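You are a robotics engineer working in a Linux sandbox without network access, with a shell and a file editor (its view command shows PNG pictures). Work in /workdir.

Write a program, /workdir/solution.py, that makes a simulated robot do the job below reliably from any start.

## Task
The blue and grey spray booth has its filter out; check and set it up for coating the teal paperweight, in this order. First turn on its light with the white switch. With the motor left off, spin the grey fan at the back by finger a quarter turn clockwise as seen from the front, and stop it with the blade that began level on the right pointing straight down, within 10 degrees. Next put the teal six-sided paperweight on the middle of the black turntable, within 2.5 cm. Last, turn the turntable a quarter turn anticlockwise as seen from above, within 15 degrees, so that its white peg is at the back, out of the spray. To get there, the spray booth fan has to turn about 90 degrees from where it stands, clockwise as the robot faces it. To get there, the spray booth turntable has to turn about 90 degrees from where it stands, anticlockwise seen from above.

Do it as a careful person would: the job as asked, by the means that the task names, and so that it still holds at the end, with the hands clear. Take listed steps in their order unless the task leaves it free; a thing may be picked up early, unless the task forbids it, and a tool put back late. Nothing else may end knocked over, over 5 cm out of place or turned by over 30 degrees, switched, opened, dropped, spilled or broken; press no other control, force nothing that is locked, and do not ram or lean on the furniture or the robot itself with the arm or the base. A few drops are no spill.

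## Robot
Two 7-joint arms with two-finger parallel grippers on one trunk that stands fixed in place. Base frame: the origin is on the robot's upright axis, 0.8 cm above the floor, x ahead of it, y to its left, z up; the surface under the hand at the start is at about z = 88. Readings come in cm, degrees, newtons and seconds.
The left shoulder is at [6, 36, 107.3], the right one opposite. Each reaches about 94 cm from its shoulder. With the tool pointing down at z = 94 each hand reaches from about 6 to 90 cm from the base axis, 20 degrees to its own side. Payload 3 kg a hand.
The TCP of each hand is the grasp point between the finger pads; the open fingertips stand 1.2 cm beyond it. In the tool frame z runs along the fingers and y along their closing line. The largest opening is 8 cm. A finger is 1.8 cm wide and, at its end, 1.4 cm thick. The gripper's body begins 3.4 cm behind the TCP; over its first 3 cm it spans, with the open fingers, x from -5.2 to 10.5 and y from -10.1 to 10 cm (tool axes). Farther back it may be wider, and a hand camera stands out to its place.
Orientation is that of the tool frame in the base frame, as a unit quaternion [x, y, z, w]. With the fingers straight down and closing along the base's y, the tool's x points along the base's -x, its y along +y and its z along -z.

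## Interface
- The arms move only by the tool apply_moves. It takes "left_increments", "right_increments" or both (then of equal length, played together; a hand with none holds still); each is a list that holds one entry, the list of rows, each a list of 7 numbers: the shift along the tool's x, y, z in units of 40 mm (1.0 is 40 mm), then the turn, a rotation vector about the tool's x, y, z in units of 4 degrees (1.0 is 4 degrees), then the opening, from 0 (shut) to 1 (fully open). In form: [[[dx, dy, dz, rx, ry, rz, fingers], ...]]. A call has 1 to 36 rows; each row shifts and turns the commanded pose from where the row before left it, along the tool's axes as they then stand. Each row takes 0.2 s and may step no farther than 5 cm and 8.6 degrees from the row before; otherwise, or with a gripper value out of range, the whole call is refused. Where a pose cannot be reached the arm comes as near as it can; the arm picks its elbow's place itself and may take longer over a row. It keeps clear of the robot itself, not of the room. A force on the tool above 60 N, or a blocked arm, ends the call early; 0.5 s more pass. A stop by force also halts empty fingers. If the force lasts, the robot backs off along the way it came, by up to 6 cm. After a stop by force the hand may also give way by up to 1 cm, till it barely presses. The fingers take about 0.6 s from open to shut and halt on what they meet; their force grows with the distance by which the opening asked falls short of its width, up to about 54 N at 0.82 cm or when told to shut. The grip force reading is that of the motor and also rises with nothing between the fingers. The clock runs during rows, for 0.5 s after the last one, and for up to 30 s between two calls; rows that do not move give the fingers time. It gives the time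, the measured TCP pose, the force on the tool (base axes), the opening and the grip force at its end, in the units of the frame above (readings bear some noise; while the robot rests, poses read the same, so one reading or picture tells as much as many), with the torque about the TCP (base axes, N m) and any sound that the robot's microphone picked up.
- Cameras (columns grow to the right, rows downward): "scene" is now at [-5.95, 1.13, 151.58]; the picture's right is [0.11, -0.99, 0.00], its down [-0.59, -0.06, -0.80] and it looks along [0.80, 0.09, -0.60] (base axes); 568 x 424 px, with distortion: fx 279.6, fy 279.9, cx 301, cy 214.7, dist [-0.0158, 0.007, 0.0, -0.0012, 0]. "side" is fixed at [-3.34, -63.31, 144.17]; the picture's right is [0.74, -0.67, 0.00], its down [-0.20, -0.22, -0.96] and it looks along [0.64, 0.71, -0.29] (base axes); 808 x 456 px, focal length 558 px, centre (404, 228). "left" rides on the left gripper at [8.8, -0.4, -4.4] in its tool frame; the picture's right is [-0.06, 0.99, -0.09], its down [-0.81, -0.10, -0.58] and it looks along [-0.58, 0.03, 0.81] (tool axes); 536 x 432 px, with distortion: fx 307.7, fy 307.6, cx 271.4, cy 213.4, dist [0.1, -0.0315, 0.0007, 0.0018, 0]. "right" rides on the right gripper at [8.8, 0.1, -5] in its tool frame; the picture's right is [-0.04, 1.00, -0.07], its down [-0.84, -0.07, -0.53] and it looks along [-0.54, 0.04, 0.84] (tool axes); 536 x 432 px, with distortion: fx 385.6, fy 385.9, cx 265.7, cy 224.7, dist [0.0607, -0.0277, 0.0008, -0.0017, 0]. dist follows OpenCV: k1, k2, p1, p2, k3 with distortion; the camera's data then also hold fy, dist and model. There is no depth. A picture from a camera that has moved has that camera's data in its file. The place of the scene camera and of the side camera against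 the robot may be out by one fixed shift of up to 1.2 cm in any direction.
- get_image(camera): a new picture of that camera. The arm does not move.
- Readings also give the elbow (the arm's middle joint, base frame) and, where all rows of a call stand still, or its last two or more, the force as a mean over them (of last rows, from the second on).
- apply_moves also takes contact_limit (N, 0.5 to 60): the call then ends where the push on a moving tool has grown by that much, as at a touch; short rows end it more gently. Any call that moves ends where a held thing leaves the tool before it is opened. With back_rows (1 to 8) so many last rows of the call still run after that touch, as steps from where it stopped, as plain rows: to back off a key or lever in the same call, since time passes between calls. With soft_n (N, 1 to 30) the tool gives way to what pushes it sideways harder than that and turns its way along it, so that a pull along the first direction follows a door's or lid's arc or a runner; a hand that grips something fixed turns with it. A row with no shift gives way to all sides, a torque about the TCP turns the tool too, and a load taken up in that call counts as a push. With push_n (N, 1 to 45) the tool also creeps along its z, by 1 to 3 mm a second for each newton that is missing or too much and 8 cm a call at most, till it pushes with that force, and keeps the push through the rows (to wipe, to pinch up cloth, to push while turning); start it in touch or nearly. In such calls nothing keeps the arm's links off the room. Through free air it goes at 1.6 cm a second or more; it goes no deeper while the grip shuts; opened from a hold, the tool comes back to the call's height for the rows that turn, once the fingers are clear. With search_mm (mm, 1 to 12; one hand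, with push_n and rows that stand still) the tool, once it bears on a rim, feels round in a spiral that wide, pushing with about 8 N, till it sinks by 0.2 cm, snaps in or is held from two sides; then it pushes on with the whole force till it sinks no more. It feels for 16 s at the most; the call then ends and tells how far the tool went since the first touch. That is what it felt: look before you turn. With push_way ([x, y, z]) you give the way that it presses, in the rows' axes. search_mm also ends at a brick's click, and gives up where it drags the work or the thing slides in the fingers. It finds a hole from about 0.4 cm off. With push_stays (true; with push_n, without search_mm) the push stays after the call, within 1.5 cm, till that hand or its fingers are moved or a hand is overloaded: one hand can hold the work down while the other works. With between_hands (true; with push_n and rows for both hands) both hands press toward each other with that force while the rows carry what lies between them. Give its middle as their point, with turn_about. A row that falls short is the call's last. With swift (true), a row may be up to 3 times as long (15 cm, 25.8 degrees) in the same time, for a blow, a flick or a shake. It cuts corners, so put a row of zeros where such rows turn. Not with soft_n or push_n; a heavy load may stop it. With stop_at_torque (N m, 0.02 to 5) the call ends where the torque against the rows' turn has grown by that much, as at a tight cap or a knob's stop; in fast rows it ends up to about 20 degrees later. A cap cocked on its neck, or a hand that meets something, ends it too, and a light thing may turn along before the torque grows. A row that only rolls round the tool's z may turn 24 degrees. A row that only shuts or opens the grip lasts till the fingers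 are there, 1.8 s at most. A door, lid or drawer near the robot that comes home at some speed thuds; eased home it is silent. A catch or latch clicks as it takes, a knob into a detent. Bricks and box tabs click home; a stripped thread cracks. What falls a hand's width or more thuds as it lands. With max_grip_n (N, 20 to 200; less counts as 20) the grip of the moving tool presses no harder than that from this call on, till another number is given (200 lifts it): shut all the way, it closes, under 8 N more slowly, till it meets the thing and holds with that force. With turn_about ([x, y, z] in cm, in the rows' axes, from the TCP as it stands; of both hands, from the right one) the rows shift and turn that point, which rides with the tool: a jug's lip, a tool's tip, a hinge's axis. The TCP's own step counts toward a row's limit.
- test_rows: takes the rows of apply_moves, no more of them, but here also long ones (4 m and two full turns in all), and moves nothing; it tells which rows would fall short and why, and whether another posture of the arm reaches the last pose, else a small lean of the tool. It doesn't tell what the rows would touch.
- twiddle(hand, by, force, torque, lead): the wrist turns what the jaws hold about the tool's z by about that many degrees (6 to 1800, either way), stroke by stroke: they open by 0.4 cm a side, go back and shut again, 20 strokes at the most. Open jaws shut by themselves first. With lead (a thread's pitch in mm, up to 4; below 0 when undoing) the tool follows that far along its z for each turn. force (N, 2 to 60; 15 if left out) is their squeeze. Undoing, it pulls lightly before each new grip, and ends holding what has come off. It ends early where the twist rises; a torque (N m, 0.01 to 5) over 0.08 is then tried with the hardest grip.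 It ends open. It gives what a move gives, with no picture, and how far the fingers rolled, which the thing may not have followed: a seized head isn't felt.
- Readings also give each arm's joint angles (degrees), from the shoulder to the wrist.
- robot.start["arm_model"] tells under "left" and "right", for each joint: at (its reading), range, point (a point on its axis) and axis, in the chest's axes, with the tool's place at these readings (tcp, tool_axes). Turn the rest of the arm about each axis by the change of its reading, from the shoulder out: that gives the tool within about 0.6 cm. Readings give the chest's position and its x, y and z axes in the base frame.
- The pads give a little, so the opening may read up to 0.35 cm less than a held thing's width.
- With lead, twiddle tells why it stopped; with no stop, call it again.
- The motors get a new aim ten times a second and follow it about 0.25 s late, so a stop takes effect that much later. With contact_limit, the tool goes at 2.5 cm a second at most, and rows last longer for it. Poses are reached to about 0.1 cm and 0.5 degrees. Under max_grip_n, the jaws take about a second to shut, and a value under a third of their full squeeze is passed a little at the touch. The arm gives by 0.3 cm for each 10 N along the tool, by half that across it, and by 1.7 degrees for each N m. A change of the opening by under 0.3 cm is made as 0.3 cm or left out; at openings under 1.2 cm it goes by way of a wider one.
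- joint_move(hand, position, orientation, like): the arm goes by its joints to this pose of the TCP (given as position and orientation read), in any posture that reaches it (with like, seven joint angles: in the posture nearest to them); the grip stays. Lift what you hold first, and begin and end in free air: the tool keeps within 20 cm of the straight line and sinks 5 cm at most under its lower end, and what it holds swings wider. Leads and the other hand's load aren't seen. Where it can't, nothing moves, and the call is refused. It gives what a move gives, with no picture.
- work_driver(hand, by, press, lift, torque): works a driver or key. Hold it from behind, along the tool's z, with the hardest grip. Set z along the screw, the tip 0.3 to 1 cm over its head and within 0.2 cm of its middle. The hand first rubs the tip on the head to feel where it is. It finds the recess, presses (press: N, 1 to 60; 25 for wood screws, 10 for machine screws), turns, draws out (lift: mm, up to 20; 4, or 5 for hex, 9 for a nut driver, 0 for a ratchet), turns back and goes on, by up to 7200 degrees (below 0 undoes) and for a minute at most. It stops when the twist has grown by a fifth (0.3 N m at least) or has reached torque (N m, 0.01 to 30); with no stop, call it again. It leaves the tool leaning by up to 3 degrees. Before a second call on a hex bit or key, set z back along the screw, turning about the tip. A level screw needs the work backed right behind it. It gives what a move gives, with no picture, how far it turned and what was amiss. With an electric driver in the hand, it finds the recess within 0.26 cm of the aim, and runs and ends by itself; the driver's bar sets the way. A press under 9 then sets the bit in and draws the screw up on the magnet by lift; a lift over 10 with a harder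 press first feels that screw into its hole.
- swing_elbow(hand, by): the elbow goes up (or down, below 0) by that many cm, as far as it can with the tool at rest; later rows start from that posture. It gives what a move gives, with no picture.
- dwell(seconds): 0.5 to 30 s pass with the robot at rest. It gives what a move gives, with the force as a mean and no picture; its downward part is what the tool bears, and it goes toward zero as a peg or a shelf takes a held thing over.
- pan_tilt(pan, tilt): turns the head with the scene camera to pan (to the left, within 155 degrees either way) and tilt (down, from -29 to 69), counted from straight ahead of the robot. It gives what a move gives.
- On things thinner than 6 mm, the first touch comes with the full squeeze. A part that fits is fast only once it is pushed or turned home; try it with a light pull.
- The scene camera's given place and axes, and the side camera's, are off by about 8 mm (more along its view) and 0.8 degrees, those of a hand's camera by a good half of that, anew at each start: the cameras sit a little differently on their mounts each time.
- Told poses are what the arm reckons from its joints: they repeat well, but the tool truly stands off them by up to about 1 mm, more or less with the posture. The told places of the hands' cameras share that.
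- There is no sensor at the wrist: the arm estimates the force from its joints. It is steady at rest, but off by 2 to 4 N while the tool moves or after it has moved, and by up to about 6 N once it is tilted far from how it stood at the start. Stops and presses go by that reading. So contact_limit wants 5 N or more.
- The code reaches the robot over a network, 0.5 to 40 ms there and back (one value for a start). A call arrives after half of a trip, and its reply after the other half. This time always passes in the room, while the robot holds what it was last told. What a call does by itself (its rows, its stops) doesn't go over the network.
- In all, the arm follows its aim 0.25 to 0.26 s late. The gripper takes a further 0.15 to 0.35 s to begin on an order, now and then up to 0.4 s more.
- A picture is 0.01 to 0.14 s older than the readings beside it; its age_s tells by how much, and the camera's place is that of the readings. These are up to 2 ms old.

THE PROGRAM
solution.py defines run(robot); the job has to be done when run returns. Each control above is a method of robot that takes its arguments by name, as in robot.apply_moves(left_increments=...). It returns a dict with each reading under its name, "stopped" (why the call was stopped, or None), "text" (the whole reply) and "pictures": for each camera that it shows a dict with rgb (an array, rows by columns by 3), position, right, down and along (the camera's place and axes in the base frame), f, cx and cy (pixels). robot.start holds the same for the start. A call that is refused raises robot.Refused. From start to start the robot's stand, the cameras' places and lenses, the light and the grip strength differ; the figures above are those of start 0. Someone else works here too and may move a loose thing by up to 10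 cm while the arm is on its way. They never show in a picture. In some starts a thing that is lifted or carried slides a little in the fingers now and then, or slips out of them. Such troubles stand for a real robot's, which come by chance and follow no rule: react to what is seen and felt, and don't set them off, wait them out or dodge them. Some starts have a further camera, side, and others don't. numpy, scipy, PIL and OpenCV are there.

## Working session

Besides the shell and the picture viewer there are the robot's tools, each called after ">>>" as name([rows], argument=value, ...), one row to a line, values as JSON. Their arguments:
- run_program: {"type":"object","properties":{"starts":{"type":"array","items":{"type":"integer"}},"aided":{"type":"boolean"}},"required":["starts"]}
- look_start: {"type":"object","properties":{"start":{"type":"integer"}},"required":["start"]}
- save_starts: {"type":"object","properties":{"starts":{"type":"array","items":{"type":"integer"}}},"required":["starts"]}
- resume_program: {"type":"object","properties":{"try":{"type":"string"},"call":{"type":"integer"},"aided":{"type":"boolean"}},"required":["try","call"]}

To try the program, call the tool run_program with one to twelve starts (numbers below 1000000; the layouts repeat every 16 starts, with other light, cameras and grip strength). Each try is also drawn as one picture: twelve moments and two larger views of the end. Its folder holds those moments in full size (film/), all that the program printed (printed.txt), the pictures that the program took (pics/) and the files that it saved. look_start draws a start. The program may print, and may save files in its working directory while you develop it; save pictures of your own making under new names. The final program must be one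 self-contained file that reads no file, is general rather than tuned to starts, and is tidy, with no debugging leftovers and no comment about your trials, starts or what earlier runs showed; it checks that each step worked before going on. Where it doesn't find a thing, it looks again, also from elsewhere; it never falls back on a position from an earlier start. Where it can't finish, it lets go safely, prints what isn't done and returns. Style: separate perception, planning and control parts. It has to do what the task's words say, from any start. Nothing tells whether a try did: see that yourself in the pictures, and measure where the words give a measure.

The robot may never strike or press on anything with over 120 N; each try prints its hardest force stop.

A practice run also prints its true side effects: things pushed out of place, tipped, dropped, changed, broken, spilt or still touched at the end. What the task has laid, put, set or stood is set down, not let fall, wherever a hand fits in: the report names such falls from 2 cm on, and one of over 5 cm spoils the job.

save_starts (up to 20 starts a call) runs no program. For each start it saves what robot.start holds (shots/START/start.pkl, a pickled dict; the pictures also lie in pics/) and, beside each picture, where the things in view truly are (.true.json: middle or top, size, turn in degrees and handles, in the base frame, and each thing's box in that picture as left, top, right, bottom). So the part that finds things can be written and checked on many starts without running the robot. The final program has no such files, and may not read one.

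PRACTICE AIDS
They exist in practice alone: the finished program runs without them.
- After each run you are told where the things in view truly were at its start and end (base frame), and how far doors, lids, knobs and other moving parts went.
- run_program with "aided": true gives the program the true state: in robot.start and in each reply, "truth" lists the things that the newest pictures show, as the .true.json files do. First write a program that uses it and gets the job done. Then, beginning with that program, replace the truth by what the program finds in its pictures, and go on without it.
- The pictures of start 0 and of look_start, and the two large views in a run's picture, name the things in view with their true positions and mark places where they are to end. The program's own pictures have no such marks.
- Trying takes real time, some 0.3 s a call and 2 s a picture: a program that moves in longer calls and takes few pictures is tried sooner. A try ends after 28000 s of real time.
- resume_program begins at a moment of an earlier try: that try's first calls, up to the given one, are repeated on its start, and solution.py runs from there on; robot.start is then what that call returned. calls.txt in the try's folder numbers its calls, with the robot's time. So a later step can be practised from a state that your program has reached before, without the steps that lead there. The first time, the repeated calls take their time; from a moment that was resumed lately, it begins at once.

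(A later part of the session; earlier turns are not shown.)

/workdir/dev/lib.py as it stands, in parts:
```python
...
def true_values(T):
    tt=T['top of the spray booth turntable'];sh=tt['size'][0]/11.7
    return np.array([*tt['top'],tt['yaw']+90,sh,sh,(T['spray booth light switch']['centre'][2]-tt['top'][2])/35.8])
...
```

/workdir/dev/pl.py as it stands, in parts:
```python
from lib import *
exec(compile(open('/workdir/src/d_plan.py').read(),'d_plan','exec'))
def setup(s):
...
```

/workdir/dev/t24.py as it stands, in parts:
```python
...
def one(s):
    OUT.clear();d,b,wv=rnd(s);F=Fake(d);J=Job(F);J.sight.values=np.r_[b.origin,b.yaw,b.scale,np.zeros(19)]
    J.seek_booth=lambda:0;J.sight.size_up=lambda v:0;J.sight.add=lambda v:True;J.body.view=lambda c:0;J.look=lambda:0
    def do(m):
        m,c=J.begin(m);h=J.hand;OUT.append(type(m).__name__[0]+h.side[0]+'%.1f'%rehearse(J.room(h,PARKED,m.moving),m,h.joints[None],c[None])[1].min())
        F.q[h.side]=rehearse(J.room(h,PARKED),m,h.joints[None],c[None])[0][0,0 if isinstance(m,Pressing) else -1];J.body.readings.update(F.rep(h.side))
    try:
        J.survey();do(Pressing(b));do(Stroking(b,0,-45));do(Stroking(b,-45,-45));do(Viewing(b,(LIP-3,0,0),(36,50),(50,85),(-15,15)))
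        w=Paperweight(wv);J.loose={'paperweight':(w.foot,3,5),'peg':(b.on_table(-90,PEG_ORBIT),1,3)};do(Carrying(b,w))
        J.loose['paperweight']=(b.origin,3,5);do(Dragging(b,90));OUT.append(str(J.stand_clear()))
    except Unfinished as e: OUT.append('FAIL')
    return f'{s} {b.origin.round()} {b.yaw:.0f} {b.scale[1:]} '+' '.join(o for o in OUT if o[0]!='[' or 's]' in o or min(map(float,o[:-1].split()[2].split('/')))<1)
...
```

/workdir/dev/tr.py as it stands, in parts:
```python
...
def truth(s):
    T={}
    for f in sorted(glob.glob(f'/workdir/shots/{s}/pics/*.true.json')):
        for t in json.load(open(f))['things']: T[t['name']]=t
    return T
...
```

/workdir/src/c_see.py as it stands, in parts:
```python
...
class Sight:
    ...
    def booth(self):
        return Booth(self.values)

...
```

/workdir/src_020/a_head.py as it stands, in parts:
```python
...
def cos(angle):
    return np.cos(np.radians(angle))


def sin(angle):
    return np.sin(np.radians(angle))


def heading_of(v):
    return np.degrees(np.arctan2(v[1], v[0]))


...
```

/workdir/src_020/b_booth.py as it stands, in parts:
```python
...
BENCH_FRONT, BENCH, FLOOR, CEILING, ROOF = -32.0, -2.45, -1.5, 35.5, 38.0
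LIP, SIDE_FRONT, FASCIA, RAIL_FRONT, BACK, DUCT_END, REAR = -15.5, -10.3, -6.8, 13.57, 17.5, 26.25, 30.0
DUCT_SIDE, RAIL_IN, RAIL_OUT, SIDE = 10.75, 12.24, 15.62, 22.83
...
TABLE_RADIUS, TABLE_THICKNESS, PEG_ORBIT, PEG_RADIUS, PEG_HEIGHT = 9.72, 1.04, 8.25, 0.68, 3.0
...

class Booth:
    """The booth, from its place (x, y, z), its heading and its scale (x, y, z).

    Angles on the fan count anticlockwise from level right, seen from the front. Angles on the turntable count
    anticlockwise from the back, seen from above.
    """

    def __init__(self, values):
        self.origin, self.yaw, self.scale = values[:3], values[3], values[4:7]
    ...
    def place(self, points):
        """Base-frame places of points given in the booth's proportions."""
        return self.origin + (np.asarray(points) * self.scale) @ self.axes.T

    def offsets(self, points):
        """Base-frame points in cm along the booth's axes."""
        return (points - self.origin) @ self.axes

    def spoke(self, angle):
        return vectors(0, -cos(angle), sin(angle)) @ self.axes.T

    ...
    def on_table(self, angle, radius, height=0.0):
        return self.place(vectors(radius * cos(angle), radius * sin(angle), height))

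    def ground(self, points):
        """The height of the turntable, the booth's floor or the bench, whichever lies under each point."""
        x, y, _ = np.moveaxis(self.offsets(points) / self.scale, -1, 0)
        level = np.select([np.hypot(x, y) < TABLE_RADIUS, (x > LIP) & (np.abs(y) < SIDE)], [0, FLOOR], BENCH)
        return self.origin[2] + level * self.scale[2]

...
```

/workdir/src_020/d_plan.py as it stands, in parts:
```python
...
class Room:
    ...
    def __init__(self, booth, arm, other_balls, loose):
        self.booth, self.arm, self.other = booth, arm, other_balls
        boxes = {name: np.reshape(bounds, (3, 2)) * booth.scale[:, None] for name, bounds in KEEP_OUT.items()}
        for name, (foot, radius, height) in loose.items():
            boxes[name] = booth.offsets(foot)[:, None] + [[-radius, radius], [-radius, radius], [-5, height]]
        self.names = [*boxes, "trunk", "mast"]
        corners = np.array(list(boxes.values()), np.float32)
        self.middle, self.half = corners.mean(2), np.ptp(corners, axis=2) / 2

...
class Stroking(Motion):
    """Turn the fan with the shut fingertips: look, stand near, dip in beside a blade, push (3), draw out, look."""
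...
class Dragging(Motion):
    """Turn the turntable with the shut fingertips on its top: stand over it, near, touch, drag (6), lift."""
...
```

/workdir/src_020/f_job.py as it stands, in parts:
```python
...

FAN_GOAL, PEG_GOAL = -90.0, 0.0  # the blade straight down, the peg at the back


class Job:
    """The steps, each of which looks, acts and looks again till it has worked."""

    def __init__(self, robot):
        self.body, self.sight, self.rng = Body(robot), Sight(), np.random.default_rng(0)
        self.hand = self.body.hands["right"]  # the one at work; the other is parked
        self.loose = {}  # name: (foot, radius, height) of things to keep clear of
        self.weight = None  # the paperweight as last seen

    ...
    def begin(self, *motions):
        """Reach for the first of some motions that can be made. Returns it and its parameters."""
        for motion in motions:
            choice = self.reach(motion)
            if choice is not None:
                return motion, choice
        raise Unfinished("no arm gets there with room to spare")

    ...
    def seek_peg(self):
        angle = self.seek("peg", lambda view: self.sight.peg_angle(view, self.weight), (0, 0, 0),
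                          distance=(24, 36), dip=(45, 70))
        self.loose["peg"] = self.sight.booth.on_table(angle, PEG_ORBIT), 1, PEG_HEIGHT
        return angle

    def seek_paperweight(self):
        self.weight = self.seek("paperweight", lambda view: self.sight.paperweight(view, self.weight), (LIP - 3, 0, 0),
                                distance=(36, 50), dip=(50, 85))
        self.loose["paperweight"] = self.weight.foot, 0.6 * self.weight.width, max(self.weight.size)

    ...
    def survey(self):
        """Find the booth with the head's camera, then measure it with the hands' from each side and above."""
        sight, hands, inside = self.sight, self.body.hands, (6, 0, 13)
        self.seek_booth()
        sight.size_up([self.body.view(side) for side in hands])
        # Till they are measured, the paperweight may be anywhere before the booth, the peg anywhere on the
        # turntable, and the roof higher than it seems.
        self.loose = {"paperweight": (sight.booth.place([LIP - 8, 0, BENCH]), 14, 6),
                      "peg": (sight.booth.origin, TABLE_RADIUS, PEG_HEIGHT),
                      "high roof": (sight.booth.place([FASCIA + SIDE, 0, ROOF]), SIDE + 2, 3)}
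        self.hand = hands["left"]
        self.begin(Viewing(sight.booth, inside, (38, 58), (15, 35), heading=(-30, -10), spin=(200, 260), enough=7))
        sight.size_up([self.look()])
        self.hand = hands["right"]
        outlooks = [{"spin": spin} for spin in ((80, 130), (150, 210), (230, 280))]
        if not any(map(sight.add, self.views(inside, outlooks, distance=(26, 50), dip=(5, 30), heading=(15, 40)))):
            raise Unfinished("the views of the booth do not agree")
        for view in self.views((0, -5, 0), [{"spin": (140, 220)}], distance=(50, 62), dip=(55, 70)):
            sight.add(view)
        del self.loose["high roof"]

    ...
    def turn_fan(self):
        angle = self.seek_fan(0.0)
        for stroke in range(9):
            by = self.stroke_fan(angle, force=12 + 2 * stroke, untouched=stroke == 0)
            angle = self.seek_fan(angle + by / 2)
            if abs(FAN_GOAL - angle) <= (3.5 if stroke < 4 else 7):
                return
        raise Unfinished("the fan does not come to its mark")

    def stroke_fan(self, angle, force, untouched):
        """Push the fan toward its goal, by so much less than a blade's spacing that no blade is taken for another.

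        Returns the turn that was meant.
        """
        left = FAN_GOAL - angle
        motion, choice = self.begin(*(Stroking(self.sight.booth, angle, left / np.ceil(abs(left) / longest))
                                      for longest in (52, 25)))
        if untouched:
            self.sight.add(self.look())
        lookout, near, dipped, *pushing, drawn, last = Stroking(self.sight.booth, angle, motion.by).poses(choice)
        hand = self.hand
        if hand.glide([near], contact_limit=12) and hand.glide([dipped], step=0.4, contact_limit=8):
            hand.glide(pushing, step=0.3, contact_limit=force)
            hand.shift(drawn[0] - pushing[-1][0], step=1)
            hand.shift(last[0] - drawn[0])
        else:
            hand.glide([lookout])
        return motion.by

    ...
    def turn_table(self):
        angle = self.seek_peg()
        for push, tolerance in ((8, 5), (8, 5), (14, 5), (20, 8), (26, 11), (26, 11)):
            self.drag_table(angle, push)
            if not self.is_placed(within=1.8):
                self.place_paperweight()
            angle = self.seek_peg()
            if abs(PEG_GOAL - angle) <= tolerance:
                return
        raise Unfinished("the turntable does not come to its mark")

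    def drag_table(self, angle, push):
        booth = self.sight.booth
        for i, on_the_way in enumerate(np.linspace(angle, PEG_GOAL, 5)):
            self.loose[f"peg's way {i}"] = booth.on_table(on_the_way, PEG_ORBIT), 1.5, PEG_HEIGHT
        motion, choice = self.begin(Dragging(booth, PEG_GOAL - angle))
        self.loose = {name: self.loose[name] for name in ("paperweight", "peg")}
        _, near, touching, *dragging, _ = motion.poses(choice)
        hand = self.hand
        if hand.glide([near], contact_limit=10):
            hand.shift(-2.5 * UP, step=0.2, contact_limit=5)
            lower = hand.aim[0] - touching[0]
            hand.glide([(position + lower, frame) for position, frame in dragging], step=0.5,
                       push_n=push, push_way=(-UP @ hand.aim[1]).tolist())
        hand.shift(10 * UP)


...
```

```bash
cd /workdir && python - <<'E'
def sub(f,a,b):
    s=open(f).read(); assert s.count(a)==1,(f,a,s.count(a)); open(f,'w').write(s.replace(a,b))
sub('src/b_booth.py','''    def spoke(self, angle):''','''    def proportions(self, points):
        """Base-frame points in the booth's proportions."""
        return self.offsets(points) / self.scale

    def spoke(self, angle):''')
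sub('src/b_booth.py','np.moveaxis(self.offsets(points) / self.scale, -1, 0)','np.moveaxis(self.proportions(points), -1, 0)')
sub('src/d_plan.py','booth.offsets(foot)[:, None] + [[','(booth.scale * foot)[:, None] + [[')
J='src/f_job.py'
sub(J,'''FAN_GOAL, PEG_GOAL = -90.0, 0.0  # the blade straight down, the peg at the back
''','''FAN_GOAL, PEG_GOAL = -90.0, 0.0  # the blade straight down, the peg at the back
# Till they are measured, the paperweight may be anywhere before the booth, the peg anywhere about a quarter turn
# short of its goal, and the roof higher than it seems.
UNMEASURED = {"paperweight": ((LIP - 8, 0, BENCH), 14, 6),
              "peg": ((0, -PEG_ORBIT, 0), 3, PEG_HEIGHT),
              "high roof": ((FASCIA + SIDE, 0, ROOF), SIDE + 2, 3)}
''')
sub(J,'''self.loose = {}  # name: (foot, radius, height) of things to keep clear of''','''self.loose = dict(UNMEASURED)  # things to keep clear of: foot (in the booth's proportions), radius, height''')
sub(J,'''        # Till they are measured, the paperweight may be anywhere before the booth, the peg anywhere on the
        # turntable, and the roof higher than it seems.
        self.loose = {"paperweight": (sight.booth.place([LIP - 8, 0, BENCH]), 14, 6),
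                      "peg": (sight.booth.origin, TABLE_RADIUS, PEG_HEIGHT),
                      "high roof": (sight.booth.place([FASCIA + SIDE, 0, ROOF]), SIDE + 2, 3)}
''','')
sub(J,'''self.loose["peg"] = self.sight.booth.on_table(angle, PEG_ORBIT), 1, PEG_HEIGHT''','''self.loose["peg"] = peg_foot(angle), 1, PEG_HEIGHT''')
sub(J,'''        self.loose["paperweight"] = self.weight.foot, 0.6 * self.weight.width, max(self.weight.size)''','''        foot = self.sight.booth.proportions(self.weight.foot)
        self.loose["paperweight"] = foot, 0.6 * self.weight.width, max(self.weight.size)''')
sub(J,'''        booth = self.sight.booth
        for i, on_the_way in enumerate(np.linspace(angle, PEG_GOAL, 5)):
            self.loose[f"peg's way {i}"] = booth.on_table(on_the_way, PEG_ORBIT), 1.5, PEG_HEIGHT
        motion, choice = self.begin(Dragging(booth, PEG_GOAL - angle))
''','''        """Drag the peg toward its goal; only part of the way where the hand has no room for all of it."""
        for i, on_the_way in enumerate(np.linspace(angle, PEG_GOAL, 6)):
            self.loose[f"peg's way {i}"] = peg_foot(on_the_way), 1.5, PEG_HEIGHT
        motion, choice = self.begin(*(Dragging(self.sight.booth, even_part(PEG_GOAL - angle, longest))
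                                      for longest in (100, 50, 25)))
''')
sub(J,'''        left = FAN_GOAL - angle
        motion, choice = self.begin(*(Stroking(self.sight.booth, angle, left / np.ceil(abs(left) / longest))
''','''        motion, choice = self.begin(*(Stroking(self.sight.booth, angle, even_part(FAN_GOAL - angle, longest))
''')
sub(J,'(3.5 if stroke < 4 else 7)','(5 if stroke < 4 else 7)')
sub(J,'((8, 5), (8, 5), (14, 5), (20, 8), (26, 11), (26, 11))','((8, 5), (8, 5), (14, 5), (14, 8), (20, 8), (26, 11), (26, 11))')
sub('src/a_head.py','''def heading_of(v):''','''def even_part(whole, longest):
    """One of the fewest equal parts of a whole that are no longer than longest."""
    return whole / max(1, np.ceil(abs(whole) / longest))


def heading_of(v):''')
sub('src/b_booth.py','''class Booth:''','''def peg_foot(angle):
    return PEG_ORBIT * cos(angle), PEG_ORBIT * sin(angle), 0


class Booth:''')
# harness
sub('dev/t24.py',"J.loose={'paperweight':(w.foot,3,5),'peg':(b.on_table(-90,PEG_ORBIT),1,3)}","J.loose={'paperweight':(b.proportions(w.foot),3,5),'peg':(peg_foot(-90),1,3)}")
sub('dev/t24.py',"J.loose['paperweight']=(b.origin,3,5);","J.loose['paperweight']=((0,0,0),3,5);J.loose.update({i:(peg_foot(a),1.5,3) for i,a in zip('abcdef',np.linspace(-90,0,6))});")
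E
sh dev/build.sh; nproc; cd dev; python - <<'E'
from pl import *
for k in range(16): print(k,true_values(truth(k)))
print()
import collections
for k in range(80):
    v=true_values(truth(k))
    if v[6]<.9: print(k,k%16,v)
E
```

```text
1432 solution.py
2
0 [65.2  0.1 90.5  1.   1.   1.   1. ]
1 [56.   -8.9  82.1  -5.    0.96  0.96  0.9 ]
2 [59.1  -3.1  94.7   0.    1.05  1.05  1.03]
3 [ 66.3  -12.4   85.6    3.     0.97   0.97   0.94]
4 [ 64.6  -18.6   94.6   -4.     1.06   1.06   1.04]
5 [ 71.4  -12.1   97.3    3.     1.06   1.06   1.06]
6 [ 53.4  -14.6   78.     7.     0.95   0.95   0.86]
7 [62.    3.4  86.5   5.    1.05  1.05  0.94]
8 [63.1  -8.   98.6   3.    1.08  1.08  1.08]
9 [ 67.3  -14.    92.1   -4.     0.99   0.99   1.01]
10 [53.6  -6.3  78.6   6.    0.94  0.94  0.87]
11 [68.5   3.3  85.2   4.    1.    1.    0.94]
12 [ 68.9   -7.8  100.5   -7.     1.09   1.09   1.09]
13 [ 61.9  -11.3   87.9   -5.     0.96   0.96   0.96]
14 [ 72.3  -15.2   87.9    4.     0.95   0.95   0.97]
15 [55.6   3.9  84.7   4.    0.99  0.99  0.93]

1 1 [56.   -8.9  82.1  -5.    0.96  0.96  0.9 ]
6 6 [ 53.4  -14.6   78.     7.     0.95   0.95   0.86]
10 10 [53.6  -6.3  78.6   6.    0.94  0.94  0.87]
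17 1 [56.   -8.9  82.1  -5.    0.96  0.96  0.9 ]
22 6 [ 53.4  -14.6   78.     7.     0.95   0.95   0.86]
26 10 [53.6  -6.3  78.6   6.    0.94  0.94  0.87]
33 1 [56.   -8.9  82.1  -5.    0.96  0.96  0.9 ]
38 6 [ 53.4  -14.6   78.     7.     0.95   0.95   0.86]
42 10 [53.6  -6.3  78.6   6.    0.94  0.94  0.87]
49 1 [56.   -8.9  82.1  -5.    0.96  0.96  0.9 ]
54 6 [ 53.4  -14.6   78.     7.     0.95   0.95   0.86]
58 10 [53.6  -6.3  78.6   6.    0.94  0.94  0.87]
65 1 [56.   -8.9  82.1  -5.    0.96  0.96  0.9 ]
70 6 [ 53.4  -14.6   78.     7.     0.95   0.95   0.86]
74 10 [53.6  -6.3  78.6   6.    0.94  0.94  0.87]
```

```bash
cd /workdir/dev && export OMP_NUM_THREADS=1 OPENBLAS_NUM_THREADS=1 && time timeout 560 python t24.py 0 32
```

```text
0 [ 52. -20.  92.] 7 [1.02 1.01] Pr2.0 Sr1.0 Sr0.9 Vr4.0 Cr1.5 Dr2.0 True
1 [54.  5. 88.] -1 [1.09 0.98] Pr2.0 Sr1.2 Sr1.1 Vr4.0 Cr1.7 Dr2.0 True
2 [ 71. -18.  83.] 4 [0.93 0.92] Pr2.0 Sr0.6 [r 39 0.7/5.4] Sr1.1 Vr4.0 Cr2.0 Dr1.5 True
3 [70. -5. 78.] -1 [0.92 0.87] Pr2.0 Sr0.9 Sr1.2 Vr4.0 Cr2.0 Dr1.5 True
4 [ 74. -18.  99.] -2 [1.1  1.09] Pr2.0 Sr1.3 Sr1.3 Vr4.0 Cr2.0 Dr2.0 True
5 [ 63. -13.  94.] -2 [1.1  1.05] Pr2.0 Sr1.2 Sr1.3 Vr4.0 Cr2.0 Dr2.0 True
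6 [ 60. -10.  90.] 2 [1.01 0.98] Pr2.0 Sr1.1 Sl1.3 Vl4.0 Cl2.0 Dl1.9 True
7 [ 70. -14.  91.] 6 [1.1  1.01] Pr2.0 Sr1.3 Sr1.3 Vr4.0 Cr2.0 Dr2.0 True
8 [59.  1. 85.] -2 [1.04 0.93] Pr2.0 Sr0.9 Sr1.1 Vr4.0 Cr2.0 Dr2.0 True
9 [65.  0. 97.] 7 [1.08 1.07] Pr2.0 Sr1.3 Sr1.3 Vr4.0 Cr2.0 Dr2.0 True
10 [ 71. -16.  99.] -6 [1.09 1.09] Pr2.0 Sr1.3 Sr1.3 Vr4.0 Cr2.0 Dr2.0 True
11 [ 65. -19.  79.] 7 [0.92 0.88] Pr2.0 Sr0.9 Sr0.7 Vr4.0 Cr2.0 Dr1.5 True
12 [ 56. -15.  82.] -4 [1.01 0.91] Pr2.0 Sl1.0 Sl1.2 Vl4.0 Cl1.5 Dl1.9 True
13 [ 70. -13.  96.] 7 [1.1  1.07] Pr2.0 Sr1.3 Sr1.3 Vr4.0 Cr2.0 Dr2.0 True
14 [68.  2. 96.] 1 [1.08 1.06] Pr2.0 Sr1.2 Sr1.3 Vr4.0 Cr2.0 Dr2.0 True
15 [ 59. -19.  93.] -6 [1.1  1.02] Pr2.0 Sr1.0 Sr1.2 Vr4.0 Cr2.0 Dr2.0 True
16 [ 53. -11.  90.] -8 [1.03 0.99] Pr2.0 Sl1.2 Sl1.3 Vl4.0 Cl2.0 Dl2.0 True
17 [ 64. -10.  96.] -2 [1.06 1.06] Pr2.0 Sr1.3 Sr1.3 Vr4.0 Cr2.0 Dr2.0 True
18 [ 58. -18.  87.] 1 [1.02 0.95] Pr2.0 Sr0.8 Sr0.9 [r 99 0.9/4.1] Vr4.0 Cr2.0 Dr2.0 True
19 [ 58. -18.  86.] 3 [1.06 0.96] Pr2.0 Sr0.7 Sr1.1 Vr4.0 Cr2.0 Dr2.0 True
20 [54. -6. 83.] -7 [0.96 0.92] Pr2.0 Sl1.1 Sl1.0 Vl4.0 Cl2.0 Dl1.7 True
21 [ 68. -18.  95.] 8 [1.1  1.05] Pr2.0 Sr1.3 Sr1.3 Vr4.0 Cr2.0 Dr2.0 True
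22 [53. -3. 85.] 8 [0.94 0.94] Pr2.0 Sr1.0 Sl1.2 Vl4.0 Cl1.8 Dl1.5 True
23 [ 54. -17.  93.] 6 [1.09 1.02] Pr2.0 Sr0.7 Sr0.8 Vr4.0 Cr1.9 Dr2.0 True
24 [65. -7. 85.] 1 [0.96 0.93] Pr2.0 Sl1.3 Sl1.3 Vl4.0 Cl2.0 Dl1.6 True
25 [ 56. -10.  80.] -5 [0.92 0.89] Pr2.0 [r 118 0.9/5.5] Sr0.8 Sr0.8 Vr4.0 Cr2.0 Dr1.5 True
26 [53. -1. 89.] 1 [0.98 0.97] Pr2.0 Sr1.0 Sr1.3 Vr4.0 Cr2.0 Dr1.8 True
27 [ 54. -12.  94.] 5 [1.04 1.02] Pr2.0 Sr1.2 Sl1.2 Vl4.0 Cr2.0 Dr2.0 True
28 [ 69. -19.  96.] -3 [1.1  1.06] Pr2.0 Sr1.3 Sr1.3 Vr4.0 Cr2.0 Dr2.0 True
29 [ 63. -13.  77.] -8 [0.92 0.86] Pr2.0 Sr0.7 Sr0.8 Vr4.0 Cr2.0 Dr1.5 True
30 [53. -5. 83.] 6 [0.94 0.91] Pr2.0 Sr0.8 Sr0.9 Vr4.0 Cr2.0 Dr1.6 True
31 [67. -8. 98.] -7 [1.05 1.08] Pr2.0 Sr1.3 Sr1.3 Vr4.0 Cr2.0 Dr2.0 True
real	7m29.213s
user	13m3.363s
sys	0m36.355s
```

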